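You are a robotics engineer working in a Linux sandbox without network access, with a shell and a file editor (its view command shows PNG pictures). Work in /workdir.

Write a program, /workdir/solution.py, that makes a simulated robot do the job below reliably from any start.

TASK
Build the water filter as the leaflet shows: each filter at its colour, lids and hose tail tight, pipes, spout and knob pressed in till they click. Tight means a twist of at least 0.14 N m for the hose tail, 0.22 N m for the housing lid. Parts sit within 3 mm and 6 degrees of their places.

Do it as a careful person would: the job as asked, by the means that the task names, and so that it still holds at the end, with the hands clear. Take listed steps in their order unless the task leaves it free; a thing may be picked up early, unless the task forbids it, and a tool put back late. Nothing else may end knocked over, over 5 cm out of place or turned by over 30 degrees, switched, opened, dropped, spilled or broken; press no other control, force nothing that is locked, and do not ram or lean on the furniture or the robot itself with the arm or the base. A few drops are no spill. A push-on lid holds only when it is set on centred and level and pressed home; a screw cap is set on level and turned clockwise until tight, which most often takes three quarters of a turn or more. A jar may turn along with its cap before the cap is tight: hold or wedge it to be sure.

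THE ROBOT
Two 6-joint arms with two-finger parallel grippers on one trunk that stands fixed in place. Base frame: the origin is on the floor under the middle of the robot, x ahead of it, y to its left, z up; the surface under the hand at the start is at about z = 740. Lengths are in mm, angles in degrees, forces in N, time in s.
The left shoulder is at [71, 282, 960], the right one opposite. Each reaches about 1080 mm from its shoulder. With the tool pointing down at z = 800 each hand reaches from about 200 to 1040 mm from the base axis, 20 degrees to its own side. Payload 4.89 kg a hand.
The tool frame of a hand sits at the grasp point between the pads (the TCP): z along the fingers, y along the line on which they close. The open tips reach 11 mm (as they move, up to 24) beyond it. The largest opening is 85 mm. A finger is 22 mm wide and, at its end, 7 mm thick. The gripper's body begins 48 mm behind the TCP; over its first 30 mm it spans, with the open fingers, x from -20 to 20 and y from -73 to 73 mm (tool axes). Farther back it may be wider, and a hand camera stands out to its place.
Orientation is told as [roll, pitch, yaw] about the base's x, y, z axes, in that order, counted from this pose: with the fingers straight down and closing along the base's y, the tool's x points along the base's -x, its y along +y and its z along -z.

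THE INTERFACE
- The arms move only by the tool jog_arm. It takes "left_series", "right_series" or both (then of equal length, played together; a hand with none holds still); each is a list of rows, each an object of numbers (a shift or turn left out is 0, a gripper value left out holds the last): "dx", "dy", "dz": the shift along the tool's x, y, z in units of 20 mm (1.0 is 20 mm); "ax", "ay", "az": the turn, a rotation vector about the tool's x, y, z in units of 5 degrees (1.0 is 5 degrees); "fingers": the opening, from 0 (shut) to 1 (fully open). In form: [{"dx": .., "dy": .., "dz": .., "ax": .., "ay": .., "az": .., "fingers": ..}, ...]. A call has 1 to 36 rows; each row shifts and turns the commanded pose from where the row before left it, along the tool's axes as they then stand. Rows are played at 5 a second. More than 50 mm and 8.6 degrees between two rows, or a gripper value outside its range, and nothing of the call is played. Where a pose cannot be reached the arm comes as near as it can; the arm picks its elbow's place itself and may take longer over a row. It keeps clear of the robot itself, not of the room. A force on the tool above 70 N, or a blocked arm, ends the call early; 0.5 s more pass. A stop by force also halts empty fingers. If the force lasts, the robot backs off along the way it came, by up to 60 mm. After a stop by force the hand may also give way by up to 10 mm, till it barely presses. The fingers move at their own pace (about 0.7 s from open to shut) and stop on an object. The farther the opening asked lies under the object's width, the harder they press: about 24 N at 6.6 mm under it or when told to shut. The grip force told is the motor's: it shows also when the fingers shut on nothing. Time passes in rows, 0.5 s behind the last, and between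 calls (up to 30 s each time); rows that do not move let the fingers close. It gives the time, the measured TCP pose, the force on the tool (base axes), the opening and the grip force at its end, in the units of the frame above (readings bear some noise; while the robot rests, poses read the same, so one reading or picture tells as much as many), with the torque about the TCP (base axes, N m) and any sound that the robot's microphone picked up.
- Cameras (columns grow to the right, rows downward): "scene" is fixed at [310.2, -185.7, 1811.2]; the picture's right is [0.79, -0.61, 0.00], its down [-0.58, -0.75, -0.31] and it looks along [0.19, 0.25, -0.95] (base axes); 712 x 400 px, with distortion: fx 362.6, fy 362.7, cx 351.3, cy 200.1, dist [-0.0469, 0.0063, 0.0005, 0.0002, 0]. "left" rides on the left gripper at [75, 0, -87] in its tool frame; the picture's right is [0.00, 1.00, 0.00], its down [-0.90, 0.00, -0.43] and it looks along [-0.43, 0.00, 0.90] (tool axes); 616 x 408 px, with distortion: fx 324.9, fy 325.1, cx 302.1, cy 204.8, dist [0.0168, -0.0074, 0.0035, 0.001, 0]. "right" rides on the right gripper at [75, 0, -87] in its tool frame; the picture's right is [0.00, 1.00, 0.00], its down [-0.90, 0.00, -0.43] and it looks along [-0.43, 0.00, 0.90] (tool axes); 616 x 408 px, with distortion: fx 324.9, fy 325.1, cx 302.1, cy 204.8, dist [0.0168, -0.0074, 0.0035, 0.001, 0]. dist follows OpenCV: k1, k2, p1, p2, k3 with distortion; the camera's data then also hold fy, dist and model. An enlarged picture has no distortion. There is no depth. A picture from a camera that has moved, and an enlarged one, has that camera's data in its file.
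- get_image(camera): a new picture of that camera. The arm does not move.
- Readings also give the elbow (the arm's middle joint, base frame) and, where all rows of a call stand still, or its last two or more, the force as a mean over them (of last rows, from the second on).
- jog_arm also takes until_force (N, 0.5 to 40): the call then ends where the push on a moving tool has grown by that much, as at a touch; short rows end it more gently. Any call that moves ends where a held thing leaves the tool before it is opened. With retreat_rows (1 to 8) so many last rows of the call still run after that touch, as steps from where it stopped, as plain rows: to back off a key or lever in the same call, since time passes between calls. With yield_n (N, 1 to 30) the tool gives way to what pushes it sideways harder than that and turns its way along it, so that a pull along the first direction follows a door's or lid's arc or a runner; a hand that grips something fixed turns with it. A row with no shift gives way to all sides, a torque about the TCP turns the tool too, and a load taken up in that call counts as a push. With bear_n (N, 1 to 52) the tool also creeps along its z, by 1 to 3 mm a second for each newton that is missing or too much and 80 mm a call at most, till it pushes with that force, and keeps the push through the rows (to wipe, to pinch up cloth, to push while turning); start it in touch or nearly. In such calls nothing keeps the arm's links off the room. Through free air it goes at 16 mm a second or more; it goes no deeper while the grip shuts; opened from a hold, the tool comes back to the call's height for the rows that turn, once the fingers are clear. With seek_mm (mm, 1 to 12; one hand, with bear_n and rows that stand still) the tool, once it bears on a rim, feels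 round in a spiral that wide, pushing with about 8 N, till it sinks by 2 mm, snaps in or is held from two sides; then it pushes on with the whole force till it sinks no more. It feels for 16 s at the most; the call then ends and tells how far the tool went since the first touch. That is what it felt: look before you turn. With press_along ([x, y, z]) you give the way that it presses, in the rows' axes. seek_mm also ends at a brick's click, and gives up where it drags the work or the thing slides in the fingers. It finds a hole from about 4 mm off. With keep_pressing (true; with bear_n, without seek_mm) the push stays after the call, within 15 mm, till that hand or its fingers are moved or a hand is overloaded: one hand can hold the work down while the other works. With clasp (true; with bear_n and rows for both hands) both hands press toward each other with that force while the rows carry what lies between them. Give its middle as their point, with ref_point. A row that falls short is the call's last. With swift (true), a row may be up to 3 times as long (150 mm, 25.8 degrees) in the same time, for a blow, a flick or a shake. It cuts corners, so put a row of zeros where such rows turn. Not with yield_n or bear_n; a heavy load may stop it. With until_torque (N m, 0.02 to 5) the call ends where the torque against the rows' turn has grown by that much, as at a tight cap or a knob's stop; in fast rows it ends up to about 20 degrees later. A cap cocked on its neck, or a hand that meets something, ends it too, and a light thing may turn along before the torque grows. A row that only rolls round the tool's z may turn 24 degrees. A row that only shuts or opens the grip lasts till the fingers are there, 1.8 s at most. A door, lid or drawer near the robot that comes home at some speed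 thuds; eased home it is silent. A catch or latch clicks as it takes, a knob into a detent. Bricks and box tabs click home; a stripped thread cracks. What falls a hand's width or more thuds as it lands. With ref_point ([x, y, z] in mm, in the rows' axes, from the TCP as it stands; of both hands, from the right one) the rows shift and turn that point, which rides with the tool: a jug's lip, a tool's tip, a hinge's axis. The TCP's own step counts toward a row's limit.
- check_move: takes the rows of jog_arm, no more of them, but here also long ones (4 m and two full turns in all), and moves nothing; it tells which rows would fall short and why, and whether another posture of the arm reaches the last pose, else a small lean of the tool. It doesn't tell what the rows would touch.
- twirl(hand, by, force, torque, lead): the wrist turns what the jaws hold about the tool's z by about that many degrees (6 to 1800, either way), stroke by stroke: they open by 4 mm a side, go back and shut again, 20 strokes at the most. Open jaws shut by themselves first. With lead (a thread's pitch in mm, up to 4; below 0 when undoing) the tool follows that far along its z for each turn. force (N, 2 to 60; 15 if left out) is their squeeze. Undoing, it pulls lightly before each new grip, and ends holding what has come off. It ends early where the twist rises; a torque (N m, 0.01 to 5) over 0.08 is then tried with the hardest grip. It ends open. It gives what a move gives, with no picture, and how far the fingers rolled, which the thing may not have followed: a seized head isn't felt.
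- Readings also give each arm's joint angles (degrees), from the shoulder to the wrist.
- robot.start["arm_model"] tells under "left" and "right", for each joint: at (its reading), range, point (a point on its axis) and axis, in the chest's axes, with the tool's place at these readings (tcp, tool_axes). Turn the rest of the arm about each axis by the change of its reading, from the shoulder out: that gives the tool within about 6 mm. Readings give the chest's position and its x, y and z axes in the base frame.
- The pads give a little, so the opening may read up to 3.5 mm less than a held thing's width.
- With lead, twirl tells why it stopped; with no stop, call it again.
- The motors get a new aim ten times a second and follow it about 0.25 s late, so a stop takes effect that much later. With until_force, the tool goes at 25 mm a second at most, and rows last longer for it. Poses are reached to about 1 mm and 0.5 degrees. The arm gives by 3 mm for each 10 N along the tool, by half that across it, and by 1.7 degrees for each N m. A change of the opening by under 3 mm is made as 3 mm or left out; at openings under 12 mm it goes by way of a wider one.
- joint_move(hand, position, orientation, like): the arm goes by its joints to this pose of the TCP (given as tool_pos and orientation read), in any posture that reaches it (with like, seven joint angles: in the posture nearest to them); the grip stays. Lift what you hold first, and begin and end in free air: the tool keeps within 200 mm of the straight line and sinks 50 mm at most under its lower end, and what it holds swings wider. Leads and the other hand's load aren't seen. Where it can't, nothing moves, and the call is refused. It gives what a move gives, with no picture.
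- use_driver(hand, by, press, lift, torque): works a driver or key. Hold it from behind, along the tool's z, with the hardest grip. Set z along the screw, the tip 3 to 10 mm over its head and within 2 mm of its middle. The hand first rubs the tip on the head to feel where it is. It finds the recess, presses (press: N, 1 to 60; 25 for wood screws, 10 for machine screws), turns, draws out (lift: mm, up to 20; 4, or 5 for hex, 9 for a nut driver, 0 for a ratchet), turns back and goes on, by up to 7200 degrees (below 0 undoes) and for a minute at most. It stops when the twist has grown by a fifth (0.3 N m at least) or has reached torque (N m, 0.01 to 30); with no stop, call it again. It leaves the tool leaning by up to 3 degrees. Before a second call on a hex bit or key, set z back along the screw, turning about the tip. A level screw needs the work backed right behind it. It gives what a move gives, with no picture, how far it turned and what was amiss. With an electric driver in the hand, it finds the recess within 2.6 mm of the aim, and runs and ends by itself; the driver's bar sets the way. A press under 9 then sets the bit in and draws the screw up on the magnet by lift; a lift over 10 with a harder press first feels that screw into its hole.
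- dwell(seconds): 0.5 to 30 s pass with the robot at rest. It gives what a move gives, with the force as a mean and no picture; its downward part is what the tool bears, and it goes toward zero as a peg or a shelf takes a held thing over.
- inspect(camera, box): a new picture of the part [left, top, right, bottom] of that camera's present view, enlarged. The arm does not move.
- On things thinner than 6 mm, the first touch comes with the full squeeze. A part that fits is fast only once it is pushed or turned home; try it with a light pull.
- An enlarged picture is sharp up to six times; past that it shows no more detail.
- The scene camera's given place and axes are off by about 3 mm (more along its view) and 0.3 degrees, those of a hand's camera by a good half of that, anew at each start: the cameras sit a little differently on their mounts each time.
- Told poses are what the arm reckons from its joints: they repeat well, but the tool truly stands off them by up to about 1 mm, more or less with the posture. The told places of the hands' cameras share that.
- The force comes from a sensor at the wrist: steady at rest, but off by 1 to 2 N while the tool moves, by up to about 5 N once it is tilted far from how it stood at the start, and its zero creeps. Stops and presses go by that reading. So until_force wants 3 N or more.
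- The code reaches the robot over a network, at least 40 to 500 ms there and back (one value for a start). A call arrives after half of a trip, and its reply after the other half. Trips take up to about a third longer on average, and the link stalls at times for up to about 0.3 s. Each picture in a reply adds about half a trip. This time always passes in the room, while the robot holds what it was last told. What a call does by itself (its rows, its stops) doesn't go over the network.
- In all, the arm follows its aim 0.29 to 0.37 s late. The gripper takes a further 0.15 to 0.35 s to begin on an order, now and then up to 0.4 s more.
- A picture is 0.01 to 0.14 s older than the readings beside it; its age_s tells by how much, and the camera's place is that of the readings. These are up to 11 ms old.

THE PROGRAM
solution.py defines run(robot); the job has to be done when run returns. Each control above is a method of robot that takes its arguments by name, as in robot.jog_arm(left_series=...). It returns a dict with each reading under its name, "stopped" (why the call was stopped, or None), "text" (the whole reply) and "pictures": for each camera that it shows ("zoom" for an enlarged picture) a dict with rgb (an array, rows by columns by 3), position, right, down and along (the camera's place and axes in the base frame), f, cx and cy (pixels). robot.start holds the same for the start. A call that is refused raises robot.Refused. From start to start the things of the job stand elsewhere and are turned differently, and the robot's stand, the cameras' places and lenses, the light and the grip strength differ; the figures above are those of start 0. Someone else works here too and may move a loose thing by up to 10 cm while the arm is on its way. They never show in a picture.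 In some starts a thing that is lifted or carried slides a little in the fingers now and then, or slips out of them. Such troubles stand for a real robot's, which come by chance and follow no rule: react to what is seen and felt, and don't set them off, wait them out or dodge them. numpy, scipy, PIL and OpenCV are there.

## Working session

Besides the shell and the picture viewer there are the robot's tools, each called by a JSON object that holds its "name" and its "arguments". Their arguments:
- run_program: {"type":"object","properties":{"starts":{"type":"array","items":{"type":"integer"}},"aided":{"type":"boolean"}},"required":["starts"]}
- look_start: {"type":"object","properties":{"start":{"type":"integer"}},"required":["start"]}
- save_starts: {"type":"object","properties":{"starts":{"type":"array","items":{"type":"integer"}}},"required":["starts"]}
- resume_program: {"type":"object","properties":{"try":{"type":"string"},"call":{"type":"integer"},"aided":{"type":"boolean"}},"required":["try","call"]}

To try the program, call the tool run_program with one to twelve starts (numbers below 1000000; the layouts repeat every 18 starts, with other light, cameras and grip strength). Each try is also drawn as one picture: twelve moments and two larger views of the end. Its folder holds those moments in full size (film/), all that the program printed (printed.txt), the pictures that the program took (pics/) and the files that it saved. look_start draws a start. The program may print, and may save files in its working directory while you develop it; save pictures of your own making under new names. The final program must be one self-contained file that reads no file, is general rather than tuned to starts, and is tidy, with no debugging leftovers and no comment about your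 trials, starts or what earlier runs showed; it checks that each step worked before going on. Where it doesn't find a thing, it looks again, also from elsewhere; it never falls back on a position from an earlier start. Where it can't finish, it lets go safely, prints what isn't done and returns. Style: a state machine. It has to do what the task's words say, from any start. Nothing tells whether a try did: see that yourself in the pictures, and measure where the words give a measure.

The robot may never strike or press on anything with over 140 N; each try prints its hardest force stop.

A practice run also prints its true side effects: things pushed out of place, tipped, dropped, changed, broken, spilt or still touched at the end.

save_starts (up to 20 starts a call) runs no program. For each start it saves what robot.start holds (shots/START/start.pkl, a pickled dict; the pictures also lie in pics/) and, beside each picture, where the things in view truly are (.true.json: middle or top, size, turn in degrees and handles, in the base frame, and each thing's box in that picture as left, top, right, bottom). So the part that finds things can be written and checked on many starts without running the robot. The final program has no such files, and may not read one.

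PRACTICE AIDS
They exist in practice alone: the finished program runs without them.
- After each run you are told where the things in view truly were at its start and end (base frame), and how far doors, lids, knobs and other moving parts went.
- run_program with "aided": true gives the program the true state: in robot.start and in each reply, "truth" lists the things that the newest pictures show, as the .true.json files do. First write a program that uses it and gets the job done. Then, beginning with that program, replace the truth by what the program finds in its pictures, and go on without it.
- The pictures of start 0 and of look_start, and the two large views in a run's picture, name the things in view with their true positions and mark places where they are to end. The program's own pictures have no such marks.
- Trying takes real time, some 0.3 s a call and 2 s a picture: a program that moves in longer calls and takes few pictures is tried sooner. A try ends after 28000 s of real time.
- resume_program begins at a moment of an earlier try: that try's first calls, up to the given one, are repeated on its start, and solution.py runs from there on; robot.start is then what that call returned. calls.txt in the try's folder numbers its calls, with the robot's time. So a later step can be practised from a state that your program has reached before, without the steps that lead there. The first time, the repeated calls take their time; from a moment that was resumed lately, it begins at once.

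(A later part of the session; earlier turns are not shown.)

```bash
cd /workdir; cat src/g_spot.py
```

```text
# ---------------------------------------------------------------- finding loose parts

SEARCH_AREA = (-255, 300), (-600, 620)
BASE_BODY = box_points((-65, 65), (-187.5, 167.5), (BOARD, 0))
RACK_BODY = box_points((38, 71), (-400, -220), (BOARD, 22))
RAIL_SITES = [(-165, -188), (-165, -272), (-150, 165)]
RAIL_TOP = BOARD + 8.75
VOXEL = 4.0
SURE = 0.75         # the least rating of a part that counts as found


def ramp(x, zero, one):
    return np.clip((x - zero) / (one - zero), 0, 1)


def beyond(points, area):
    """By how much points lie outside a rectangle, along x and y."""
    low, high = np.transpose(area)
    return points[..., :2] - np.clip(points[..., :2], low, high)


def within(points, area):
    return ~beyond(points, area).any(-1)


def floor_height(points, kind=None):
    """Height of what lies under points of the base's frame."""
    z = np.where(within(points, BOARD_AREA), BOARD, TABLE)
    z = np.where(within(points, ((-65, 65), (-187, 167))), 0.0, z)
    for x, y in RAIL_SITES if kind is SEAL else ():
        z = np.where(within(points, ((x - 16, x + 16), (y - 12, y + 12))), RAIL_TOP, z)
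    return z


def ridges(view, radii):
    """For each pixel, from 0 to 1, how much it looks like the middle of a rod with one of these radii in pixels."""
    slopes = [cv2.Sobel(cv2.GaussianBlur(view.log, (0, 0), 0.6), -1, *order) / 8 for order in ((1, 0), (0, 1))]
    best = np.zeros(view.size[::-1], np.float32)
    for angle in range(0, 180, 15):
        (x, y, _), line = bearing(angle), np.zeros((9, 9), np.float32)
        cv2.line(line, (round(4 - 4 * y), round(4 + 4 * x)), (round(4 + 4 * y), round(4 - 4 * x)), 1.0)
        across, along = (np.linalg.norm(a * slopes[0] + b * slopes[1], axis=2) for a, b in ((x, y), (-y, x)))
        edge = cv2.filter2D(np.clip((across - along) / 0.08, -1, 1).astype(np.float32), -1, line / line.sum())
        for radius in radii:
            best = np.maximum(best, np.minimum(*(ndimage.shift(edge, (r * y, r * x), order=1) for r in (-radius, radius))))
    return best


def evidence(view, base, colour):
    """For each pixel, from 0 to 1, how well it agrees with a part's colour."""
    red, green, blue = cv2.split(cv2.GaussianBlur(view.log, (0, 0), 0.7))
    a, b = red - green, green - blue
    neutral = np.abs(a) + np.abs(b)
    if colour == 'rod':
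        radii = 4.3 * view.f[0] / (view.camera.p[2] - base.p[2] + vec(50, -70))
        return ridges(view, radii) * ramp(neutral, 0.7, 0.35).astype(np.float32)
    if colour in ('clear', 'grey'):
        wood = view.fill([base(rectangle(*BOARD_AREA, BOARD))]) > view.fill([base(BASE_BODY)])
        if colour == 'clear':
            return np.where(wood, ramp(a + b, 0.48, 0.3), ramp(a + b, -0.03, -0.11)).astype(np.float32)
        return (ramp(neutral, 0.25, 0.1) * ramp(green, -1.3, -1) * ramp(a + b, -0.12, -0.05)
                * np.where(wood, 1, ramp(green, -0.3, -0.5))).astype(np.float32)
    return {'yellow': lambda: ramp(b, 0.47, 0.65) * ramp(a, 0.55, 0.45),
            'green': lambda: ramp(a, -0.2, -0.4) * ramp(b, 0.1, 0.25),
            'red': lambda: ramp(a, 0.5, 0.68) * ramp(b - a / 2, 0.15, 0.05),
            'orange': lambda: ramp(a, 0.35, 0.46) * ramp(b, 0.2, 0.3) * ramp(b, 0.8, 0.65),
            'blue': lambda: ramp(a + b, -0.25, -0.45) * ramp(b, -0.12, -0.25),
            'black': lambda: ramp(green, -0.8, -1.0) * ramp(neutral, 0.4, 0.25)}[colour]()


def agreement(views, maps, kind, pose, shifts):
    """How well the colour fills a part's outline and ends at it, for the pose moved by each shift."""
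    total, count = np.zeros((2, 2, len(shifts)))
    centre = pose.moved(shifts.mean(0))
    for view, colour in zip(views, maps):
        if not view.inside(view.project(centre(kind.middle)), -20):
            continue
        eye = centre.inv()(view.camera.p)
        points, along, out = kind.silhouette.edges(eye)
        if not len(points):
            continue
        points, along, out = (a[::len(points) // 40 + 1] for a in (points, along, out))
        normal = np.cross(along, points - eye)
        normal *= np.sign((normal * out).sum(1, keepdims=True)) / np.linalg.norm(normal, axis=1, keepdims=True)
        thin = isinstance(kind.silhouette, Tube)
        inner = points - out if thin else np.r_[points - 3 * normal, (points + kind.middle)[::2] / 2]
        for k, probes in enumerate((inner, points + 4 * normal)):
            pixels = view.project(pose(probes) + shifts[:, None])
            weight = view.shows(pixels) * view.scale(centre.p) / len(probes)
            total[k] += (sample(colour, pixels) * weight).sum(1)
            count[k] += weight.sum(1)
    return (total[0] / (count[0] + 0.08)) - 0.8 * (total[1] + 0.03) / (count[1] + 0.06)


def settle(views, base, kind, pose, reaches):
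    """Fits a resting part; it may be tipped only where it lies across an edge."""
    middle = pose(kind.middle)
    feet = base.inv()(np.r_[middle + circle(kind.radius, 0, 8), pose([(0, 0, 0), (0, 0, kind.height)])])
    level = np.ptp(floor_height(feet)) == 0
    start = [pose]
    if not level and pose.tilt < 45 and kind.height < 2 * kind.radius:
        over = base.R[:, :2] @ beyond(base.inv()(middle), np.add(BOARD_AREA, (kind.radius / 2, -kind.radius / 2)))
        if over.any() and pose.tilt < 5:
            tipped = Pose(middle * (1, 1, 0) + EZ * (base.p[2] + BOARD - 2), rot(np.cross(EZ, unit(over)), 17) @ pose.R)
            start.append(tipped.moved((middle - tipped(kind.middle)) * (1, 1, 0)))
    fits = []
    for guess in start:
        give = 0.1 if level or guess.tilt < 1 else 4
        sigma = 6, 6, 0.6 + give / 2, give, give, 12 * (guess.tilt > 45 or kind.symmetry > 15)
        fits.append(fit(views, kind.outline, guess, sigma, reaches, Pose(middle)))
    return max(fits, key=lambda found: found[1])


def spot(views, base, kind, wanted):
    """Searches the views for up to `wanted` parts of a kind that rest on a level face."""
    maps = [evidence(view, base, kind.colour) for view in views]
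    to_base, guesses = base.inv(), []
    for way in range(3):
        rests = [Pose(R=base.R) * rest for rest in kind.rests() if round(rest.tilt / 90) == way]
        if not rests:
            continue
        cells = np.zeros((220, 320), np.uint8)
        for view, colour in zip(views, maps):
            scale = view.f[0] / (view.camera.p[2] - base.p[2])
            thick = not isinstance(kind.silhouette, Tube)
            body = cv2.blur(colour * (view.hidden == 0), (int(scale * (10 if thick else 56)) + 1,) * 2)
            pixels = np.argwhere(body[::2, ::2] > (0.6 if thick else 0.07))[:, ::-1] * 2
            if len(pixels):
                points = to_base(view.on_plane(pixels, base.p[2] + BOARD + rests[0](kind.middle)[2]))
                keep = within(points, SEARCH_AREA)
                cells[tuple(np.round((points[keep, :2] + (400, 640)) / 4).astype(int).T)] = 1
        labels, count = ndimage.label(cv2.dilate(cells, np.ones((2, 2), np.uint8)))
        for number in range(1, count + 1):
            seeds = np.argwhere(labels == number) * 4.0 - (400, 640)
            if kind.radius > 18 and kind is not SEAL:
                seeds = seeds[seeds.sum(1) % 8 == 0]
            if not 4 < len(seeds) < 3000:
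                continue
            seeds = base(np.c_[seeds, floor_height(seeds, kind)])
            for rest in rests:
                scores = agreement(views, maps, kind, rest, seeds)
                best = np.argsort(-scores)
                for _ in range(wanted):
                    if len(best) and scores[best[0]] > 0.25:
                        guesses.append((scores[best[0]], rest.moved(seeds[best[0]])))
                        best = best[np.linalg.norm(seeds[best] - seeds[best[0]], axis=1) > 1.6 * kind.radius]
    guesses.sort(key=lambda guess: -guess[0])
    found = []
    while guesses and len(found) < wanted:
        first = guesses[0][1](kind.middle)
        close = [np.linalg.norm(pose(kind.middle) - first) < 0.8 * kind.size for _, pose in guesses]
        rivals = {}
        for (score, pose), is_close in zip(guesses, close):
            if is_close and score > guesses[0][0] - 0.25:
                side = 45 < pose.tilt < 135 and pose.z @ guesses[0][1].z > 0
                rivals.setdefault((round(pose.tilt / 90), side), pose)
        rated = []
        for (way, _), pose in rivals.items():
            pose, share = settle(views, base, kind, pose, (5, 4, 3, 2, 1.5))
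            rated.append((rating(views, maps, kind, pose, share) - (0, 0.02, 0.1)[way], pose))
        score, pose = max(rated, key=lambda entry: entry[0])
        if score > SURE:
            found.append((pose, score))
            views = [view.without([pose(body) for body in kind.bodies]) for view in views]
        else:
            pose = guesses[0][1]
        guesses = [(s, p) for s, p in guesses
                   if np.linalg.norm(p(kind.middle) - pose(kind.middle)) > 1.6 * kind.radius and
                   np.linalg.norm(p(kind.middle) - first) > 1.0]
    return found


def rating(views, maps, kind, pose, share):
    """How sure it is that a part is there, from its colour and the share of its outline that was found."""
    fill = agreement(views, maps, kind, pose, np.zeros((1, 3)))[0]
    return 0.68 * (fill + share) if kind in TUBES else fill + share / 2


def climb(support, kind, count):
    """Poses at which a part's shape best fills a volume, found by random steps from random beginnings."""
    if isinstance(kind.silhouette, Tube):
        points = kind.silhouette.points[::5]
        weights = 1 + 0.7 * (points[:, 0] < -1) * (kind in TUBES)
    else:
        out = kind.skin - kind.middle
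        out /= np.linalg.norm(out, axis=1, keepdims=True)
        points, weights = np.r_[kind.skin - 4 * out, kind.skin + 8 * out], np.repeat((1, -0.7), len(out))
    apply = lambda R, v: np.einsum('nij,nj->ni', R, v)
    rate = lambda p, R: ndimage.map_coordinates(support, (np.einsum('nij,kj->ink', R, points) + p.T[..., None]) / VOXEL,
                                                order=1) @ weights
    dice, pivot = np.random.default_rng(0), EZ * kind.middle[2]
    peaks = np.argwhere(support > 0.1)
    if len(peaks) < 5:
        return []
    odds = support[tuple(peaks.T)].astype(float) ** 3
    R = Rotation.random(100000, random_state=0).as_matrix()
    p = dice.choice(peaks, len(R), p=odds / odds.sum()) * VOXEL - apply(R, dice.choice(points[weights > 0], len(R)))
    score = rate(p, R)
    for size in np.geomspace(3000, 150, 250).astype(int):
        keep = np.argsort(-score)[:size]
        p, R, score = p[keep], R[keep], score[keep]
        turn, shift = dice.normal(0, 1, (2, size, 3)) * dice.choice((0.5, 1, 2.5, 6), (size, 1))
        leap = dice.random(size) < 0.35
        turn[leap], shift[leap] = dice.normal(0, 1, (2, leap.sum(), 1)) * [[120 * EZ], [20 * EZ]]
        turn = Rotation.from_rotvec(turn, degrees=True).as_matrix()
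        turn[leap & (dice.random(size) < 0.3)] *= (1, -1, -1)
        q, S = p + apply(R, pivot + shift - turn @ pivot), R @ turn
        new = rate(q, S)
        better = new > score
        p[better], R[better], score[better] = q[better], S[better], new[better]
    poses, marks = [], points if kind in TUBES else vec(-30, 30)[:, None] * EZ + pivot
    for k in np.argsort(-score):
        pose = Pose(p[k], R[k])
        if all(np.linalg.norm(pose(marks) - other(marks), axis=1).mean() > 10 for other in poses):
            poses.append(pose)
    return poses[:count]


def spot_fallen(views, base, kind, others, guesses):
    """Searches the views for a part that may rest at any angle, on or against others. Gives its pose and rating."""
    maps = [evidence(view, base, kind.colour) for view in views]
    alike = [body for part in others if part.kind.colour == kind.colour for body in part.bodies]
    if kind in TUBES:
        rim = rectangle(*BOARD_AREA)
        alike += [base(box_points((-6, 6), (-6, 6), (TABLE, BOARD)) + ends[:, None]).reshape(-1, 3)
                  for ends in np.stack([rim, np.roll(rim, 1, 0)], 1)]
    views = [view.without(alike).without([body for part in others for body in part.bodies],
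                                         cv2.dilate(colour, np.ones((5, 5))) > 0.5) for view, colour in zip(views, maps)]
    corner, far = np.transpose([*SEARCH_AREA, (TABLE, 200 if kind in TUBES else 160)])
    cells = np.indices(((far - corner) / VOXEL).astype(int)).transpose(1, 2, 3, 0) * VOXEL + corner
    total, count, points = 0, 1, base(cells)
    for view, colour in zip(views, maps):
        pixels = view.project(points)
        seen = view.shows(pixels)
        total, count = total + sample(cv2.GaussianBlur(colour, (0, 0), 0.9), pixels) * seen, count + seen
    free = (cells[..., 2] > floor_height(cells) - 6) & ~within(cells, ((150 if kind in TUBES else 200, FAR), (-400, 340)))
    support = (total / count * free) ** 1.5
    poses = [base * pose.moved(corner) for pose in climb(support, kind, 4)]
    if kind not in TUBES:
        poses = [pose * about(kind.middle, rot(EZ, roll) @ rot(EX, flip)) for pose in poses[:2] for flip in (0, 180)
                 for roll in ((0, 30, 60) if kind is HOUSING else (0,))]

    def refine(pose):
        pose, share = fit(views, kind.outline, pose, (4, 4, 5, 7, 7, 7), (6, 4, 3, 2, 1.5, 1.2), Pose(pose(kind.middle)))
        return pose, rating(views, maps, kind, pose, share)

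    rated, dice = [refine(pose) for pose in poses + guesses], np.random.default_rng(0)
    for _ in range(20):
        best = max(rated, key=lambda entry: entry[1])[0]
        rated.append(refine(best * about(dice.choice(kind.skin), rot(dice.normal(0, 900 / kind.size, 3).clip(-15, 15)))))
    pose, rated = max(rated, key=lambda entry: entry[1])
    return pose * about(kind.middle, rot(EX, 180 * (kind is SEAL and pose.tilt > 90))), rated


def sight(view, base, part):
    """Looks closely at a loose part. Gives its pose and how sure that is."""
    kind = part.kind
    pose, share = settle([view], base, kind, part.pose, (5, 3, 2, 1.5, 1))
    return pose, rating([view], [evidence(view, base, kind.colour)], kind, pose, share)


def seated(view, kind, seat):
    """Fits a part that was put in its seat. A seal may hang askew there, and the filter hides its far side."""
    guesses, sigma = [seat], (0.6, 0.6, 6, 2, 2, 0)
    if kind is SEAL:
        view, sigma = view.without([seat(drum((21.5, 12), (21.5, 24)))]), (1, 1, 3, 5, 5, 0)
        guesses += [Pose(seat.p + 7 * EZ, rot(bearing(a), 16) @ seat.R) for a in range(0, 360, 60)]
    return max((fit([view], kind.outline, guess, sigma, (5, 4, 2.5, 1.5, 1)) for guess in guesses),
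               key=lambda found: found[1])


def spot_racked(views, base, kind, wanted):
    """Looks for up to `wanted` bent tubes that stand in their holes of the rack."""
    above, found = Tube(None, np.r_[[EZ * 45], kind.silhouette.line[1:]], kind.silhouette.radius), []
    for hole in RACK_HOLES[3:] if kind is SPOUT else RACK_HOLES[:3]:
        guess = base * Pose(hole, rot(EY, -0.7))
        pose, share = fit(views, [above], guess, (0.3, 0.3, 0.2, 0.15, 0.05, 2), (4, 3, 2, 1.2), Pose(guess(EZ * 22)))
        if share > 0.35:
            found.append((pose, share + 0.5))
    return sorted(found, key=lambda entry: -entry[1])[:wanted]


def find_parts(views, base, steps, upset=None):
    """Searches the views for a loose part for each open step. A part of the kind `upset` may have fallen."""
    built = [Part(step.kind, base * step.seat) for step in steps if step.done]
    wanted = [step.kind for step in steps if not step.done]
    fixed = [base(label(y, -2)) for y in STATIONS] + [base(drum((7, 0), (7, 13), centre=c)) for c in (STUD, SHAFT)]
    views = [view.without(fixed) for view in views]
    kinds = [kind for kind in (*FILTERS, LID, KNOB, TAIL, SEAL, CUP, HOUSING, *TUBES) if kind in wanted]
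    ratings = {}
    for kind in kinds:
        rest = [view.without([body for part in built + list(ratings) if kind not in TUBES or part.kind not in TUBES
                              for body in part.bodies]) for view in views]
        for pose, rated in (spot_racked if kind in TUBES else spot)(rest, base, kind, wanted.count(kind)):
            ratings[Part(kind, pose)] = rated
    for kind in kinds:
        own = [part for part in ratings if part.kind is kind]
        weakest = min(own, key=ratings.get) if len(own) == wanted.count(kind) else None
        if kind is upset or not weakest:
            seats = [base * step.seat for step in steps if step.kind is kind and not step.done]
            pose, rated = spot_fallen(views, base, kind, built + [part for part in ratings if part is not weakest], seats)
            if rated > (ratings[weakest] + 0.08 if weakest else SURE):
                ratings.pop(weakest, None)
                ratings[Part(kind, pose)] = rated
    return list(ratings)


def read_labels(view, base):
    """The filters in the order that the colours of the base's labels ask for."""
    pixels = [view.project(base(trace(label(y, 4), 2)[0])) for y in STATIONS]
    match = {kind: [sample(evidence(view, base, kind.colour), spots).mean() for spots in pixels] for kind in FILTERS}
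    return max(itertools.permutations(FILTERS), key=lambda order: sum(match[kind][k] for k, kind in enumerate(order)))
```

```bash
cd /workdir; cat src/j_plan.py
```

```text
# ---------------------------------------------------------------- planning

STANDOFF = 70           # how far behind a hold the hand stops to look
HOVER = 9               # how far above its first touch a part is held to aim it
MEETINGS = box_points((-130,), (-80, 40, 160), (150, 220))      # where one hand may offer a tube to the other


class Step:
    """A place in the filter that wants a part."""

    def __init__(self, kind, x, y, z):
        self.kind, self.seat = kind, Pose((x, y, z))
        self.done = False


def leaflet_steps(filters):
    steps = [Step(CUP, *CUP_WELL, POCKET), Step(KNOB, *SHAFT, 1), Step(TAIL, *STUD, 0)]
    for kinds, x, z in (([HOUSING] * 3, 0, POCKET), (filters, 0, 4), ([SEAL] * 3, 0, 76), ([LID] * 3, 0, 79.3),
                        ([PIPE] * 3, PIPE_HOLE, POCKET)):
        steps += [Step(kind, x, y, z) for kind, y in zip(kinds, STATIONS)]
    return steps + [Step(SPOUT, *SPOUT_HOLE, POCKET)]


class Move:
    """One way to take a part and to bring it to its seat, aside, or to the other hand."""

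    def __init__(self, hand, part, spin, lean, *site):
        self.hand, self.part, self.spin, self.lean, self.site = hand, part, spin, lean, site
        self.grasp, self.width = part.kind.grasp(spin, lean, *site)
        self.cost, self.opening = 0.0, self.width + 14
        self.gropes = bool(site) or part.kind is SEAL       # the finger tips feel for what the part lies on
        self.goal, self.drop, self.step, self.onward, self.undoing = None, 0.0, None, None, False

    def to(self, goal, cost, drop, step=None):
        move = copy.copy(self)
        move.goal, move.cost, move.drop, move.step = goal, self.cost + cost, drop, step
        return move

    def undone(self):
        """The move that puts the part back where it came from."""
        move = self.to(self.part.pose, 0, 0)
        move.onward, move.undoing = None, True
        return move

    @property
    def hover(self):
        """Where the part is held just before it is lowered."""
        kind = self.part.kind
        return self.goal.raised(max(kind.entry, self.drop) + HOVER if self.step else 0 if self.onward else kind.lift)

    @property
    def lookout(self):
        """Where the part is held to aim it."""
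        vantage = self.part.kind.vantage
        return self.goal.moved(self.goal.R @ vantage) if self.step and vantage is not None else self.hover


class Bench:
    """What is known about the work, and the moves that can be made in it."""

    def __init__(self, hands):
        self.hands, self.base = hands, None
        self.loose, self.steps = [], []
        self.failed = []        # (hand, tool pose) of holds that did not work

    def seat(self, step):
        return self.base * step.seat

    def parts(self, without=()):
        seated = [Part(step.kind, self.seat(step)) for step in self.steps if step.done]
        return seated + [part for part in self.loose if part not in without]

    def partner(self, hand):
        return self.hands[hand is self.hands[0]]

    def room(self, hand, without=(), beside=None):
        """What a hand has to keep clear of while the other one is at home, or at the pose `beside`."""
        other = self.partner(hand)
        return Room(self.base, [rod for part in self.parts(without) for rod in part.rods] + other.rods(beside or other.home))

    def access(self, room, hand, tool, opening, high=None):
        """What it costs to work at a pose of the tool; None where that can't be done."""
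        if tool.z[2] > -0.45 or abs(tool.R[2, 1]) > 0.4:
            return None
        spheres = []
        for pose in (tool.backed(STANDOFF), tool, tool.backed(20), tool.raised(high or 30)):
            spheres.append(hand.spheres(pose, opening))
            if spheres[-1] is None:
                return None
        anything, parts, leaflet = room.gaps(np.vstack(spheres))
        if anything < 0.4 or parts < 1:
            return None
        tilt, turn = 180 - tool.tilt, hand.arm.solve(tool)[0]
        return (tilt / 8 + (turn / 110) ** 2 + max(0, 16 - parts) ** 2 / 25 + max(0, -leaflet) / 5
                + (np.linalg.norm(hand.pose.p - hand.home.p) < 10))

    def picks(self, part, ways, without=()):
        """The ways in which a part can be taken, the best first."""
        found, ways = [], list(ways)
        for hand in self.hands:
            room = self.room(hand, (part, *without))
            for way in ways:
                move = Move(hand, part, *way)
                tool = part.pose * move.grasp
                for play, extra in ((min(14, 1.7 * move.width), 0), (7, 4)):
                    cost = self.access(room, hand, tool.raised(1.5 * move.gropes), move.width + play)
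                    if cost is not None:
                        tried = sum(who is hand and np.linalg.norm(tool.p - pose.p) < 30
                                    and np.linalg.norm(rotvec(tool.R.T @ pose.R)) < 20 for who, pose in self.failed)
                        move.cost = cost + extra + 5 * tried + 3 * (part.kind is SEAL and move.spin != 0)
                        move.opening = move.width + play
                        found.append(move)
                        break
        return sorted(found, key=lambda move: move.cost)

    def place(self, room, move, goal, least, seating=False):
        """The cost of putting a part down, and how far above its goal, by `least` or more, it has to be let go."""
        kind, hand = move.part.kind, move.hand
        for drop in np.arange(least, least + 3, 1.25):
            tool = goal.raised(drop) * move.grasp
            cost = self.access(room, hand, tool, move.opening, seating and max(kind.entry - drop, 0) + HOVER)
            if cost is None:
                continue
            if seating and kind.torque:
                fingers = gripper_spheres(round(move.width + 9))
                sweep = [placed(tool.turned(yaw), fingers) for yaw in range(0, 360, 15)]
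                if hand.arm.solve(tool)[0] < 125 - TURN_LIMIT or room.gaps(np.vstack(sweep))[0] < 0.4:
                    return None
            return cost + drop - least, drop
        return None

    def first_clear(self, moves, without=()):
        """The cheapest of the moves for which the way from the pick to the goal is clear."""
        for move in sorted(moves, key=lambda move: move.cost)[:25]:
            room, load = self.room(move.hand, (move.part, *without)), Part(move.part.kind, move.grasp.inv())
            start = move.part.pose.raised(move.part.kind.lift) * move.grasp
            if move.hand.route(room, start, move.lookout * move.grasp, move.width, load):
                if not move.onward or self.can_meet(move):
                    return move
        return None

    def direct(self, part, step, without=()):
        """The best move that takes a part straight to its seat."""
        if part.pose.tilt > 60:
            return None
        rooms = {hand: self.room(hand, (part, *without)) for hand in self.hands}
        places, moves = {}, []
        for pick in self.picks(part, part.kind.seating, without):
            for turn in range(0, 360, part.kind.symmetry):
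                goal, key = self.seat(step) * upright((0, 0, 0), turn), (pick.hand, pick.lean, pick.opening, (pick.spin + turn) % 360)
                if key not in places:
                    places[key] = self.place(rooms[pick.hand], pick, goal, part.kind.drop, True)
                if places[key]:
                    moves.append(pick.to(goal, *places[key], step))
        return self.first_clear(moves, without)

    def free_spots(self, part, avoid=()):
        """Places on the board with room for a part, the roomiest first and no two close together."""
        room, rated = self.room(self.hands[0], (part,)), []
        (x0, x1), (y0, y1) = BOARD_AREA
        for x, y in itertools.product(np.arange(x0 + 40, x1 - 40, 15), np.arange(y0 + 50, y1 - 40, 15)):
            point = self.base(vec(x, y, BOARD))
            anything, parts, _ = room.gaps(np.array([(*point + EZ * z, 0) for z in (4, 40, 80)]))
            edge = min(np.linalg.norm(beyond(vec(x, y, 0), np.c_[body.min(0), body.max(0)][:2])) for body in (BASE_BODY, RACK_BODY))
            gap = min(parts, 2 * edge - 20, *(np.hypot(x - a, y - b) - 25 for a, b in RAIL_SITES)) - part.kind.radius
            if anything > 0 and gap > 12 and all(np.linalg.norm((point - other)[:2]) > 140 for other in avoid):
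                rated.append((min(gap, 60) - np.hypot(x + 140, y) / 15, point))
        spots = []
        for _, point in sorted(rated, key=lambda entry: -entry[0]):
            if all(np.linalg.norm(point - other) > 50 for other in spots):
                spots.append(point)
        return spots[:6]

    def aside(self, part, picks, tilt, useful=lambda part: True, avoid=()):
        """The best move that puts a part on a free spot, standing (tilt 0) or lying, so that it is of use there."""
        kind = part.kind
        rest = next((rest for rest in kind.rests() if abs(rest.tilt - tilt) < 10), None)
        rooms = {hand: self.room(hand, (part,)) for hand in self.hands}
        for point in self.free_spots(part, avoid) if rest else ():
            moves = []
            for pick, yaw in itertools.product(picks, range(0, 360, 30)):
                for roll in np.array((0, 180) if tilt else (0,)) - (90 if kind in TUBES else pick.spin):
                    goal = Pose(point, self.base.R).turned(yaw) * rest * upright((0, 0, 0), roll)
                    place = self.place(rooms[pick.hand], pick, goal, 0)
                    if place:
                        moves.append(pick.to(goal, *place))
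            for _ in range(4 if tilt else 1):
                move = self.first_clear(moves)
                if not move:
                    break
                index = self.loose.index(part)
                self.loose[index] = Part(kind, move.goal)
                good = useful(self.loose[index])
                self.loose[index] = part
                if good:
                    return move
                moves = [other for other in moves if other.goal.z @ move.goal.z < 0.7]
        return None

    def relay(self, part, tilt, useful=lambda part: True, avoid=()):
        picks = [pick for pick in self.picks(part, part.kind.handling()) if abs(abs(pick.lean) - tilt) < 60]
        picks.sort(key=lambda pick: pick.cost + abs(abs(pick.lean) - tilt) / 8)
        return self.aside(part, picks[:10], tilt, useful, avoid)

    def free_hole(self, kind):
        """The pose of a tube in the hole of the rack that has the most room."""
        poses = [self.base * Pose(hole) for hole in (RACK_HOLES[3:] if kind is SPOUT else RACK_HOLES[:3])]
        return max(poses, key=lambda pose: self.room(self.hands[0]).gaps(Part(kind, pose).spheres)[1])

    def hand_over(self, part, step):
        """The best move that takes a fallen tube by its long leg and offers its bend to the other hand."""
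        kind, moves = part.kind, []
        picks = self.picks(part, [way for way in kind.handling() if way[2] in kind.sites[1:4]])
        for giver, taker in (self.hands, self.hands[::-1]):
            onward = Move(taker, Part(kind, self.free_hole(kind)), *kind.seating[0])
            place = self.place(self.room(taker, (part,)), onward, self.seat(step), 0, True)
            own, room = [pick for pick in picks if pick.hand is giver and place][:4], self.room(giver, (part,))
            for pick, point, yaw, pitch in itertools.product(own, self.base(MEETINGS), range(0, 360, 30), (-45, 45)):
                offer = tool_pose(point, yaw, pitch)
                goal = offer * pick.grasp.inv()
                tool = goal * onward.grasp
                giving = giver.spheres(offer, pick.opening, Part(kind, pick.grasp.inv()))
                taking = taker.spheres(tool, onward.opening)
                if goal.tilt > 65 or giving is None or taking is None or room.gaps(giving)[0] < 15:
                    continue
                gap = self.room(taker, (part,), offer).gaps(taking)[0]
                if gap > 10:
                    turns = giver.arm.solve(offer)[0], taker.arm.solve(tool)[0]
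                    cost = place[0] + np.square(turns).sum() / 110 ** 2 + max(0, 40 - gap) / 8 + point[2] / 100
                    moves.append(pick.to(goal, cost, 0))
                    moves[-1].onward = onward.to(self.seat(step), *place, step)
        return self.first_clear(moves)

    def can_meet(self, move):
        """Whether the ways to and from a hand-over are clear."""
        giver, onward, gone = move.hand, move.onward, (move.part,)
        taker, offer, tool = onward.hand, move.goal * move.grasp, move.goal * onward.grasp
        load = Part(move.part.kind, onward.grasp.inv())
        return (taker.route(self.room(taker, gone, offer), taker.home, tool.backed(STANDOFF), onward.opening)
                and giver.route(self.room(giver, gone, tool), offer.backed(STANDOFF), giver.home, move.opening)
                and taker.route(self.room(taker, gone), tool, onward.lookout * onward.grasp, onward.width, load))

    def detour(self, part, step):
        """A move that puts a part where it can be taken to its seat, or at least where it can be stood up."""
        if part.kind in TUBES:
            return self.hand_over(part, step) or self.relay(part, 90, lambda moved: self.hand_over(moved, step))
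        crowd = [other for other in self.loose if other is not part and np.linalg.norm(other.middle - self.seat(step).p) < 130]
        return (self.relay(part, 0, lambda moved: self.direct(moved, step, crowd))
                or self.relay(part, 90, lambda moved: self.relay(moved, 0)))

    def make_room(self, part, step, works):
        """A move that takes away the neighbour but for which the part could be moved."""
        sites = part.middle, self.seat(step).p
        others = [other for other in self.loose if other is not part and other.kind not in TUBES]
        others.sort(key=lambda other: min(np.linalg.norm(other.middle - site) for site in sites))
        for count, other in itertools.product((0, 4), others[:4]):
            rest = copy.copy(self)
            rest.loose = [kept for kept in self.loose if kept is not other and kept not in others[:count]]
            if works(rest):
                move = self.relay(other, 0, avoid=sites) or self.relay(other, 90, avoid=sites)
                if move:
                    return move
        return None

    def in_the_way(self, part):
        """Whether a loose part has come to lie on the filter, or is a tube that has fallen."""
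        if part.kind in TUBES and part.pose.tilt > 10:
            return True
        return within(self.base.inv()(part.middle), ((-65, 65), (-187, 167)))

    def next_move(self, step):
        """The next move towards filling a step: straight there, by a detour, or making room."""
        parts = sorted((part for part in self.loose if part.kind is step.kind), key=lambda part: part.pose.tilt)
        for group in ([part for part in parts if self.in_the_way(part)], parts):
            moves = list(filter(None, (self.direct(part, step) for part in group)))
            if moves:
                return min(moves, key=lambda move: move.cost)
            for part in group:
                move = (self.make_room(part, step, lambda bench: bench.direct(part, step))
                        or self.detour(part, step)
                        or self.make_room(part, step, lambda bench: bench.detour(part, step)))
                if move:
                    return move
        return None

    def drag(self, part):
        """The hand, its pose and the shift with which a finger tip on a wedged part best draws it into the open."""
        skin, best = part.pose(part.kind.skin), None
        high = skin[skin[:, 2] > skin[:, 2].max() - 4 - part.kind.size / 10]
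        for hand in self.hands:
            room = self.room(hand, (part,))
            shifts = [45 * bearing(angle) for angle in range(0, 360, 30)]
            gains = [sum(min(room.gaps(part.spheres + (*shift * t + 9 * EZ, 0))[0], 20) for t in (0.3, 0.6, 1))
                     + min(room.gaps(part.spheres + (*shift, 0))[1], 40) - (self.base.inv()(part.middle + shift)[0] + 120) ** 2 / 1500
                     for shift in shifts]
            for point, yaw, k in itertools.product(high, range(-90, 90, 30), np.argsort(gains)[-3:]):
                tool = tool_pose(point + EZ * tip_reach(0), yaw)
                costs = [self.access(room, hand, pose, 0) for pose in (tool, tool.moved(shifts[k]))]
                if None not in costs:
                    cost = sum(costs) + np.linalg.norm((point - part.middle)[:2]) / 10 - gains[k]
                    if not best or cost < best[0]:
                        best = cost, hand, tool, shifts[k]
        return best and best[1:]
```

```bash
cd /workdir; cat src/k_job.py; cat dev/dbg.py
```

```text
# ---------------------------------------------------------------- the job

SEARCH_POSES = [(0, (505, 0, 1143)), (0, (600, 200, 1143)), (1, (505, -200, 1143)), (1, (400, 0, 1143))]
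LOOKOUTS = [(0, 0, 60), (0, -165, 150), (0, 20, 400), (0, -165, 430), (1, -165, -130), (1, -40, -300), (1, -165, -370)]
CLOSER_LOOKS = [(-90, -130), (-90, 130), (50, 0), (-170, 0)]       # round the place of a mishap
LOOKOUT_HEIGHT = 316
PATIENCE = 24           # moves and troubles that one step may take


def distance(a, b):
    return np.linalg.norm(a.p - b.p)


def angle_between(a, b):
    return np.linalg.norm(swing(a.z, b.z))


class Job:
    """The state machine. Each state is a method that returns the next state."""

    def __init__(self, robot):
        self.robot = robot
        self.hands = [Hand(robot, 'left'), Hand(robot, 'right')]
        self.bench = Bench(self.hands)
        self.hand, self.move = self.hands[0], None
        self.surveys, self.attempts, self.tries = 0, 0, 0
        self.doubted, self.found, self.mishap, self.finished = None, None, None, False

    def run(self):
        state = self.find_base
        while state:
            state = self.advance(state)

    def advance(self, state):
        try:
            following = state()
        except (Trouble, self.robot.Refused) as trouble:
            print(f'Trouble: {trouble}.')
            self.attempts += 1
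            following = self.recover
        if self.finished:
            return None
        return self.finish if self.attempts > PATIENCE else following

    @property
    def step(self):
        return next((step for step in self.bench.steps if not step.done), None)

    def use(self, hand):
        """Sends the other hand home."""
        self.park(self.bench.partner(hand))
        self.hand = hand
        return hand

    def travel(self, hand, goal):
        hand.travel(self.bench.room(hand, beside=self.bench.partner(hand).pose), goal)

    def park(self, hand):
        if distance(hand.pose, hand.home) > 10:
            self.travel(hand, hand.home)

    # ---- looking

    def find_base(self):
        for hand in self.hands:
            hand.open(85)
            hand.move(hand.pose.at_height(max(hand.pose.p[2], 1080)), 46)
        for index, point in SEARCH_POSES:
            hand, other = self.hands[index], self.hands[1 - index]
            other.move(other.home, 46)
            hand.move(tool_pose(point), 46)
            picture = hand.picture()
            hand.mount = find_mount([picture, self.robot.start['pictures'][hand.side]])[0]
            view = hand.view(picture)
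            base, share = spot_base(view, 774)
            if share > 0.7:
                self.bench.base, hand.white = base, base_white(view, base)
                self.bench.steps = leaflet_steps(read_labels(hand.view(picture), base))
                return self.survey
        print('Not done: the whole job, as the base of the filter was not found.')
        return None

    def lookouts(self):
        """The hands and their poses from which to look over the bench, a little elsewhere each time."""
        shift = 35 * bearing(140 * self.surveys) * (self.surveys > 0) + EZ * LOOKOUT_HEIGHT
        spots = list(LOOKOUTS)
        if self.mishap:
            x, y, _ = self.bench.base.inv()(self.mishap.middle)
            spots += [(int(y + dy < 0), x + dx, y + dy) for dx, dy in CLOSER_LOOKS]
        spots.sort(key=lambda spot: (self.hands[spot[0]] is not self.hand, abs(spot[2])))
        return [(self.hands[index], tool_pose(self.bench.base(vec(x, y, 0) + shift))) for index, x, y in spots]

    def survey(self):
        bench, shots = self.bench, []
        for hand, goal in self.lookouts():
            if hand.route(bench.room(hand), hand.home, goal, 85):
                self.use(hand).open(85)
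                self.travel(hand, goal)
                shots.append((hand, hand.picture(), hand.pose))
        if not self.surveys:
            for hand in self.hands:
                own = [shot[1:] for shot in shots if shot[0] is hand]
                hand.mount = find_mount([picture for picture, _ in own])[0]
            hand.white = base_white(hand.view(*own[0]), bench.base)
        self.surveys += 1
        views = [hand.view(picture, tool) for hand, picture, tool in shots]
        built = [body for part in bench.parts(bench.loose) for body in part.bodies]
        base, share = fit([view.without(built) for view in views], BASE_OUTLINE, bench.base,
                          (5, 5, 3, 0, 0, 2), (5, 3, 2, 1.5))
        if share > 0.5:
            bench.base = base
        bench.loose = find_parts(views, bench.base, bench.steps, self.mishap and self.mishap.kind)
        return self.plan

    def gauge(self, view, *others):
        """Measures how the held part sits in the fingers."""
        hand = self.hand
        kind, held = hand.load.kind, hand.held
        pads = hand.pose((0, 0, tip_reach(hand.width) - 6))
        if self.move.site or others:
            pose, share = fit([view, *others], kind.outline, held.pose, (2, 0.3, 2, 4, 4, 2),
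                              (9, 6, 4, 2.5, 1.5, 1), Pose(pads, hand.pose.R))
        elif kind in TUBES:
            pose, share = fit([view], kind.in_hand, held.pose, (0.5, 0.3, 2.5, 0.4, 2, 0), (9, 6, 4, 2.5, 1.5, 1),
                              Pose(pads, held.pose.R), masked=False, swell=0)
        else:
            sigma = (2, 2, 2, 5, 5, 0) if kind is SEAL else (0.5, 0.2, 3, 0.3, 0.02 * kind.size, 0.3)
            pose, share = fit([view], kind.in_hand, held.pose, sigma, (6, 4, 2.5, 1.5, 1), Pose(pads, hand.pose.R))
        if share > 0.4:
            hand.load = Part(kind, hand.pose.inv() * pose)
        return share

    def find_seat(self, view):
        """Measures the base afresh, with the camera that also sees the held part."""
        bench, goal = self.bench, self.move.goal
        view = view.without([body for part in bench.parts() + [self.hand.held] for body in part.bodies])
        frame = Pose((*goal.p[:2], bench.base.p[2]))
        base, share = fit([view], BASE_OUTLINE, bench.base, (2, 2, 0.3, 0, 0, 0.5), (4, 2.5, 1.5, 1), frame)
        if share > 0.4:
            self.move.goal, bench.base = base * bench.base.inv() * goal, base
        return share

    # ---- taking a part

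    def plan(self):
        if not self.step:
            return self.finish
        self.attempts += 1
        self.move, self.tries = self.bench.next_move(self.step), 0
        return self.approach if self.move else self.dislodge

    def dislodge(self):
        """Drags a part that the fingers can't get round into the open."""
        kind = self.step.kind
        parts = sorted((part for part in self.bench.loose if part.kind is kind), key=self.bench.in_the_way)
        way = parts and self.bench.drag(parts[-1])
        if not way:
            raise Trouble(f'no {kind.name} is in sight and in reach')
        hand, tool, shift = way
        self.mishap = parts[-1]
        self.use(hand).shut()
        self.travel(hand, tool.raised(30))
        if hand.feel(tool.raised(-10), 3):
            hand.follow(hand.between(hand.pose, hand.pose.moved(shift), 3), bear_n=3)
        hand.move(tool.moved(shift).raised(STANDOFF))
        return self.survey

    def approach(self):
        move, bench = self.move, self.bench
        hand, part = self.use(move.hand), move.part
        hand.open(move.opening)
        self.travel(hand, (part.pose * move.grasp).backed(STANDOFF))
        if part.kind in TUBES:
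            return self.grasp
        pose, score = sight(hand.view(), bench.base, part)
        if score < 0.7:
            if self.doubted and np.linalg.norm(self.doubted.middle - part.middle) < 6:
                return self.grasp
            self.doubted = part
            raise Trouble(f'the {part.kind.name} is not where it was')
        shift, part.pose = distance(pose, part.pose), pose
        return self.plan if shift > 6 else self.grasp

    def take(self, hand, move, tool):
        """Goes in from the standoff and shuts the fingers on a part."""
        kind = move.part.kind
        hand.move(tool.backed(STANDOFF - 15))
        if hand.feel(tool.backed(5 * move.gropes), 6, 5):
            raise Trouble(f'the fingers met something on their way to the {kind.name}')
        if move.gropes:
            hand.feel(tool.raised(-3), 4, 1.5)
        hand.shut()
        if not max(move.width - 5, move.width / 2) < hand.opening < move.width + 5.5:
            raise Trouble(f'the {kind.name} was missed')
        error = hand.pose.inv() * tool
        along_pads = Pose(error.p * (1, 0, 1), rot(rotvec(error.R) * EY))
        hand.load, hand.width = Part(kind, along_pads * move.grasp.inv()), hand.opening

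    def grasp(self):
        hand, move = self.hand, self.move
        kind, tool = move.part.kind, move.part.pose * move.grasp
        self.bench.failed.append((hand, tool))
        self.take(hand, move, tool)
        self.bench.failed.pop()
        self.bench.loose.remove(move.part)
        hand.move(hand.pose.raised(kind.lift), 10)
        if kind not in TUBES or move.site:
            self.gauge(hand.view())
        return self.carry

    def hand_over(self):
        """The other hand takes the offered tube by its bend."""
        giver, move = self.hand, self.move
        taker = move.onward.hand
        taker.open(move.onward.opening)
        self.travel(taker, (giver.held.pose * move.onward.grasp).backed(STANDOFF))
        self.gauge(giver.view(), taker.view())
        self.take(taker, move.onward, giver.held.pose * move.onward.grasp)
        giver.open(move.opening)
        self.hand, self.move = taker, move.onward
        giver.move(giver.pose.backed(STANDOFF), 15)
        self.gauge(taker.view(), giver.view())
        self.park(giver)
        return self.carry

    # ---- putting it in place

    def bring(self, pose):
        """The tool's pose that brings the held part to a pose."""
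        return pose * self.hand.load.pose.inv()

    def gap(self):
        return self.hand.held.pose.p[2] - self.move.goal.p[2]

    def carry(self):
        self.travel(self.hand, self.bring(self.move.lookout))
        return self.hand_over if self.move.onward else self.aim

    def aim(self):
        hand, move = self.hand, self.move
        for _ in range(0 if move.undoing and move.part.kind in TUBES else 3):
            view = hand.view()
            self.gauge(view)
            if move.step:
                self.find_seat(view)
            if distance(hand.held.pose, move.lookout) < 3:
                break
            hand.move(self.bring(move.lookout), 5)
        if self.tries > 2:
            raise Trouble(f'the {move.part.kind.name} does not go in')
        if move.lookout.p[2] > move.hover.p[2]:
            hand.move(self.bring(move.hover.at_height(move.lookout.p[2])), 15)
        hand.move(self.bring(move.hover), 12)
        return self.lower

    def lower(self):
        hand, move = self.hand, self.move
        kind = move.part.kind
        hand.heard = ''
        hand.feel(self.bring(move.goal.raised(move.drop or -4)), 5)
        allowed = move.drop + (kind.proud if move.step else 4)
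        if self.gap() > allowed and move.step:
            hand.jog(STILL, bear_n=8, seek_mm=4, press_along=(hand.pose.R.T @ -EZ).tolist())
            if self.gap() > allowed:
                return self.retry
        if move.step and kind.clicks:
            return self.press
        if move.step and kind.torque:
            return self.screw
        return self.release

    def retry(self):
        """Lifts a part that did not go in, to aim it again."""
        hand, move = self.hand, self.move
        hand.move(hand.pose.raised(max(move.lookout.p[2] - hand.held.pose.p[2], 5)), 10)
        hand.move(self.bring(move.lookout), 15)
        self.tries += 1
        return self.aim

    def press(self):
        hand = self.hand
        for force in (20, 28, 36):
            if 'snap' in hand.heard or 'click' in hand.heard:
                return self.release
            hand.feel(hand.pose.raised(-3 - 0.65 * force), force, 1.5)
        return self.release if 'snap' in hand.heard or 'click' in hand.heard else self.retry

    def screw(self):
        hand, move = self.hand, self.move
        kind, gap = move.part.kind, self.gap()
        square = Pose(move.goal.p + EZ * gap) * kind.grasp(lean_and_yaw(hand.pose.R)[1], 0)[0]
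        if angle_between(hand.pose, square) > 2 or distance(hand.pose, square) > 3:
            hand.open(move.opening)
            hand.move(square, 5)
            hand.shut()
        hand.load = None
        hand.jog(STILL, bear_n=8)
        hand.jog([{'az': 2.0}] * 12, bear_n=8, until_torque=kind.torque)
        for _ in range(4):
            hand.read(self.robot.twirl(hand=hand.side, by=480, force=25, torque=kind.torque, lead=kind.lead))
            if 'torque asked' in hand.stopped:
                hand.tare = hand.force
                return self.release
        raise Trouble(f'the {kind.name} does not get tight')

    def release(self):
        hand, move = self.hand, self.move
        hand.relax()
        hand.open(move.opening)
        hand.move(hand.pose.backed(STANDOFF), 15)
        if move.step:
            return self.check
        self.bench.loose.append(Part(move.part.kind, move.goal))
        if move.undoing or move.site:
            self.mishap = self.bench.loose[-1]
            return self.survey
        return self.plan

    def check(self):
        """Looks whether the part sits in its place."""
        move = self.move
        kind = move.part.kind
        if kind not in TUBES:
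            self.found, share = seated(self.hand.view(), kind, move.goal)
            if share < kind.contrast:
                raise Trouble(f'the {kind.name} is not seen in its place')
            if kind is SEAL and self.found.p[2] - move.goal.p[2] > 4.3 and self.tries < 5:
                return self.tamp
            if kind is not SEAL and self.found.p[2] - move.goal.p[2] > 3:
                print(f'The {kind.name} stands too high; setting it in again.')
                self.bench.loose.append(Part(kind, self.found))
                return self.plan
        move.step.done, self.attempts, self.mishap = True, 0, None
        return self.plan

    def tamp(self):
        """Wipes the high side of a seal off the housing's rim with one finger, and pushes it down the neck."""
        hand, move = self.hand, self.move
        self.tries += 1
        out = -unit(self.found.z * (1, 1, 0))
        tools = [tool_pose(move.goal.p + EZ * (tip_reach(54) + 24) - 5 * out, heading(out) + turn) for turn in (90, -90)]
        above = min(filter(hand.arm.solve, tools), key=lambda tool: abs(hand.arm.solve(tool)[0]))
        hand.open(54)
        hand.move(above.raised(12))
        hand.feel(above.raised(-22), 4, 2)
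        hand.follow(hand.between(hand.pose, hand.pose.moved(3.5 * out), 0.5), bear_n=5)
        hand.feel(hand.pose.at_height(above.p[2] - 22), 8)
        hand.open(60)
        hand.move(above.raised(STANDOFF - 22), 15)
        return self.check

    # ---- when something goes wrong, and at the end

    def recover(self):
        """Puts a held part back where it came from, or lets go and draws back; then looks again."""
        hand, move = self.hand, self.move
        if move:
            self.mishap = Part(move.part.kind, hand.pose * move.grasp.inv())
        other = self.bench.partner(hand)
        if move and move.onward and distance(other.pose, other.home) > 10:
            other.open(move.onward.opening)
            other.move(other.pose.backed(STANDOFF), 15)
            self.park(other)
        if hand.load and not move.undoing:
            self.move, self.tries = move.undone(), 0
            return self.carry
        self.let_go()
        return self.survey

    def let_go(self):
        hand = self.hand
        if hand.load:
            lowest = hand.held.spheres[:, 2].min()
            hand.feel(hand.pose.raised(self.bench.base.p[2] + TABLE - lowest), 5, 5)
        hand.open(min(hand.opening + 14, 85))
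        if self.bench.base and hand.pose.p[2] < self.bench.base.p[2] + 200:
            hand.move(hand.pose.backed(STANDOFF), 15)

    def finish(self):
        self.finished = True
        if self.step:
            self.let_go()
        for hand in self.hands if self.bench.base else ():
            self.park(hand)
        return None


def run(robot):
    job = Job(robot)
    job.run()
    for step in job.bench.steps:
        if not step.done:
            print(f'Not done: {step.kind.name}.')


# ================= development wrapper
import pickle, os, base64, io, traceback
LOG = open('log.txt', 'w')
def log(*a): print(*a, file=LOG, flush=True)
r1 = lambda v: np.round(np.array(v, float), 1).tolist()
KINDS = {k.name: k for k in (*FILTERS, LID, KNOB, TAIL, SEAL, CUP, HOUSING, PIPE, SPOUT)}
TN = {'housing': 'filter housing', 'lid': 'housing lid', 'knob': 'flow knob', 'seal': 'housing seal'}
class Proxy:
    def __init__(s, robot, n=0): s.r, s.start, s.Refused, s.n, s.truth, s.job = robot, robot.start, robot.Refused, n, [], None
    def __getattr__(s, name):
        def call(**kw):
            try: rep = getattr(s.r, name)(**kw)
            except s.Refused as e: log('  REFUSED', name, e); raise
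            s.n += 1
            if rep.get('truth'): s.truth = rep['truth']
            if name in ('get_image', 'inspect'):
                h = [h for h in s.job.hands if h.side == kw['camera']][0]
                pic = list(rep['pictures'].values())[0]
                pickle.dump(dict(pic=pic, tool=(h.pose.p, h.pose.R), mount=(h.mount.p, h.mount.R), white=h.white, opening=h.opening, truth=rep.get('truth'),
                                 job=dumps(s.job), state=s.job.now), open(f'v{s.n:03d}.pkl', 'wb'))
                log(f'  {s.n} {name} {h.side}')
            elif 'left_tool_pos' in rep:
                h = kw.get('hand') or ('left' if 'left_series' in kw else 'right')
                o = {k: v for k, v in kw.items() if 'series' not in k and k != 'hand'}
                ex = {k: v for k, v in rep.items() if not k.startswith(('left', 'right', 'chest')) and k not in ('text', 'time', 'pictures', 'truth', 'stopped')}
                log(f"  {s.n} t{rep['time']} {h[0]} {name if name != 'jog_arm' else len(kw[h + '_series'])} {o or ''}", rep[h + '_tool_pos'], rep[h + '_orientation'], 'F', rep[h + '_wrist_force'], 'M', rep[h + '_moment'],
                    'op', rep[h + '_opening'], rep[h + '_finger_force'] or '', (rep['stopped'] or '').replace('the force on the tool changed by as much as was asked', 'TOUCH').split('; the commanded')[0].replace('stopped in ', '').replace(f' ({h} hand)', ''), ex or '')
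            return rep
        return call
class Pk(pickle.Pickler):
    def persistent_id(s, o):
        if isinstance(o, Kind): return ('kind', o.name)
        if isinstance(o, Proxy): return ('robot', 0)
        if isinstance(o, type) and o.__name__ in ('Pose', 'Hand', 'Job', 'Bench', 'Part', 'Step', 'Move', 'Kinematics'): return ('class', o.__name__)
def dumps(o):
    f = io.BytesIO(); Pk(f, 2).dump(o); return f.getvalue()
def loads(b, robot=None):
    class Up(pickle.Unpickler):
        def persistent_load(s, k): return KINDS[k[1]] if k[0] == 'kind' else robot if k[0] == 'robot' else globals()[k[1]]
    return Up(io.BytesIO(b)).load()
def versus(job, part):
    tt = [t for t in job.robot.truth if t['name'] == TN.get(part.kind.name, part.kind.name)]
    if not tt: return ''
    t = min(tt, key=lambda t: np.linalg.norm(part.middle - t['centre']))
    return f"err {r1(part.middle - t['centre'])} tilt {part.pose.tilt:.1f}/{t.get('tilt')}"
def spy(name, after):
    f = getattr(Job, name, None)
    if f:
        def g(self, *a, **k):
            before = (self.hand.load, self.bench.base); r = f(self, *a, **k); log('   ', name, *after(self, r, *before)); return r
        g.__name__ = name; setattr(Job, name, g)
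def rel(a, b): d = b.inv() * a; return f'{r1(d.p)} {r1(rotvec(d.R))}'
spy('gauge', lambda j, r, load, base: (np.round(r, 2), 'vs nominal', rel(j.hand.load.pose, j.move.grasp.inv()), versus(j, j.hand.held)))
spy('find_seat', lambda j, r, load, base: (np.round(r, 2), rel(j.bench.base, base), r1(j.bench.base.p), round(j.bench.base.yaw, 2)))
_sight = sight
def sight(view, base, part, *a):
    pose, score = _sight(view, base, part, *a); log(f'    sight {score:.2f}', rel(pose, part.pose), versus(JOB, Part(part.kind, pose))); return pose, score
_seated = seated
def seated(view, kind, seat):
    pose, share = _seated(view, kind, seat)
    log(f'    check {share:.2f}', r1(pose.p - seat.p), round(pose.tilt, 1), versus(JOB, Part(kind, pose)), '| goal', versus(JOB, Part(kind, seat))); return pose, share
_advance = Job.advance
def advance(self, state):
    self.now = state.__name__; m = self.move
    extra = ''
    if self.now == 'approach': extra = f'{m.part.kind.name} {m.hand.side} spin {m.spin} lean {m.lean} cost {m.cost:.1f} drop {m.drop} {"seat" if m.step else "aside"} from {r1(m.part.middle)} to {r1(m.goal.p)}'
    if self.hand.load and m: extra = f'gap {self.gap():.1f} off {r1((self.hand.held.pose.p - m.goal.p)[:2])}'
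    log(f'[{self.robot.n}] {self.now.upper()} {extra}')
    pickle.dump((self.robot.n, self.now, dumps(self)), open(f's{self.robot.n:03d}_{self.now}.pkl', 'wb'))
    nxt = _advance(self, state)
    if self.now == 'survey':
        log('    base', r1(self.bench.base.p), round(self.bench.base.yaw, 2), [(p.kind.name[:4], *np.round(self.bench.base.inv()(p.middle)[:2]).astype(int).tolist(), round(p.pose.tilt)) for p in self.bench.loose])
    if STOP and STOP(self, nxt): return None
    return nxt
Job.advance = advance
Job.step = property(lambda j: next((s for k, s in enumerate(j.bench.steps) if not s.done and (ONLY is None or k in ONLY)), None))
_print = print
def print(*a, **k):
    if 'file' not in k: log('!!', *a)
    _print(*a, **k)
ONLY = RESUME = STOP = None
def run(robot):
    global JOB
    if RESUME:
        n, now, b = pickle.loads(base64.b64decode(RESUME)); proxy = Proxy(robot, n); JOB = proxy.job = loads(b, proxy)
        state = getattr(JOB, now)
        while state: state = JOB.advance(state)
    else:
        proxy = Proxy(robot); JOB = proxy.job = Job(proxy); JOB.run()
    print('undone', [k for k, s in enumerate(JOB.bench.steps) if not s.done])
```

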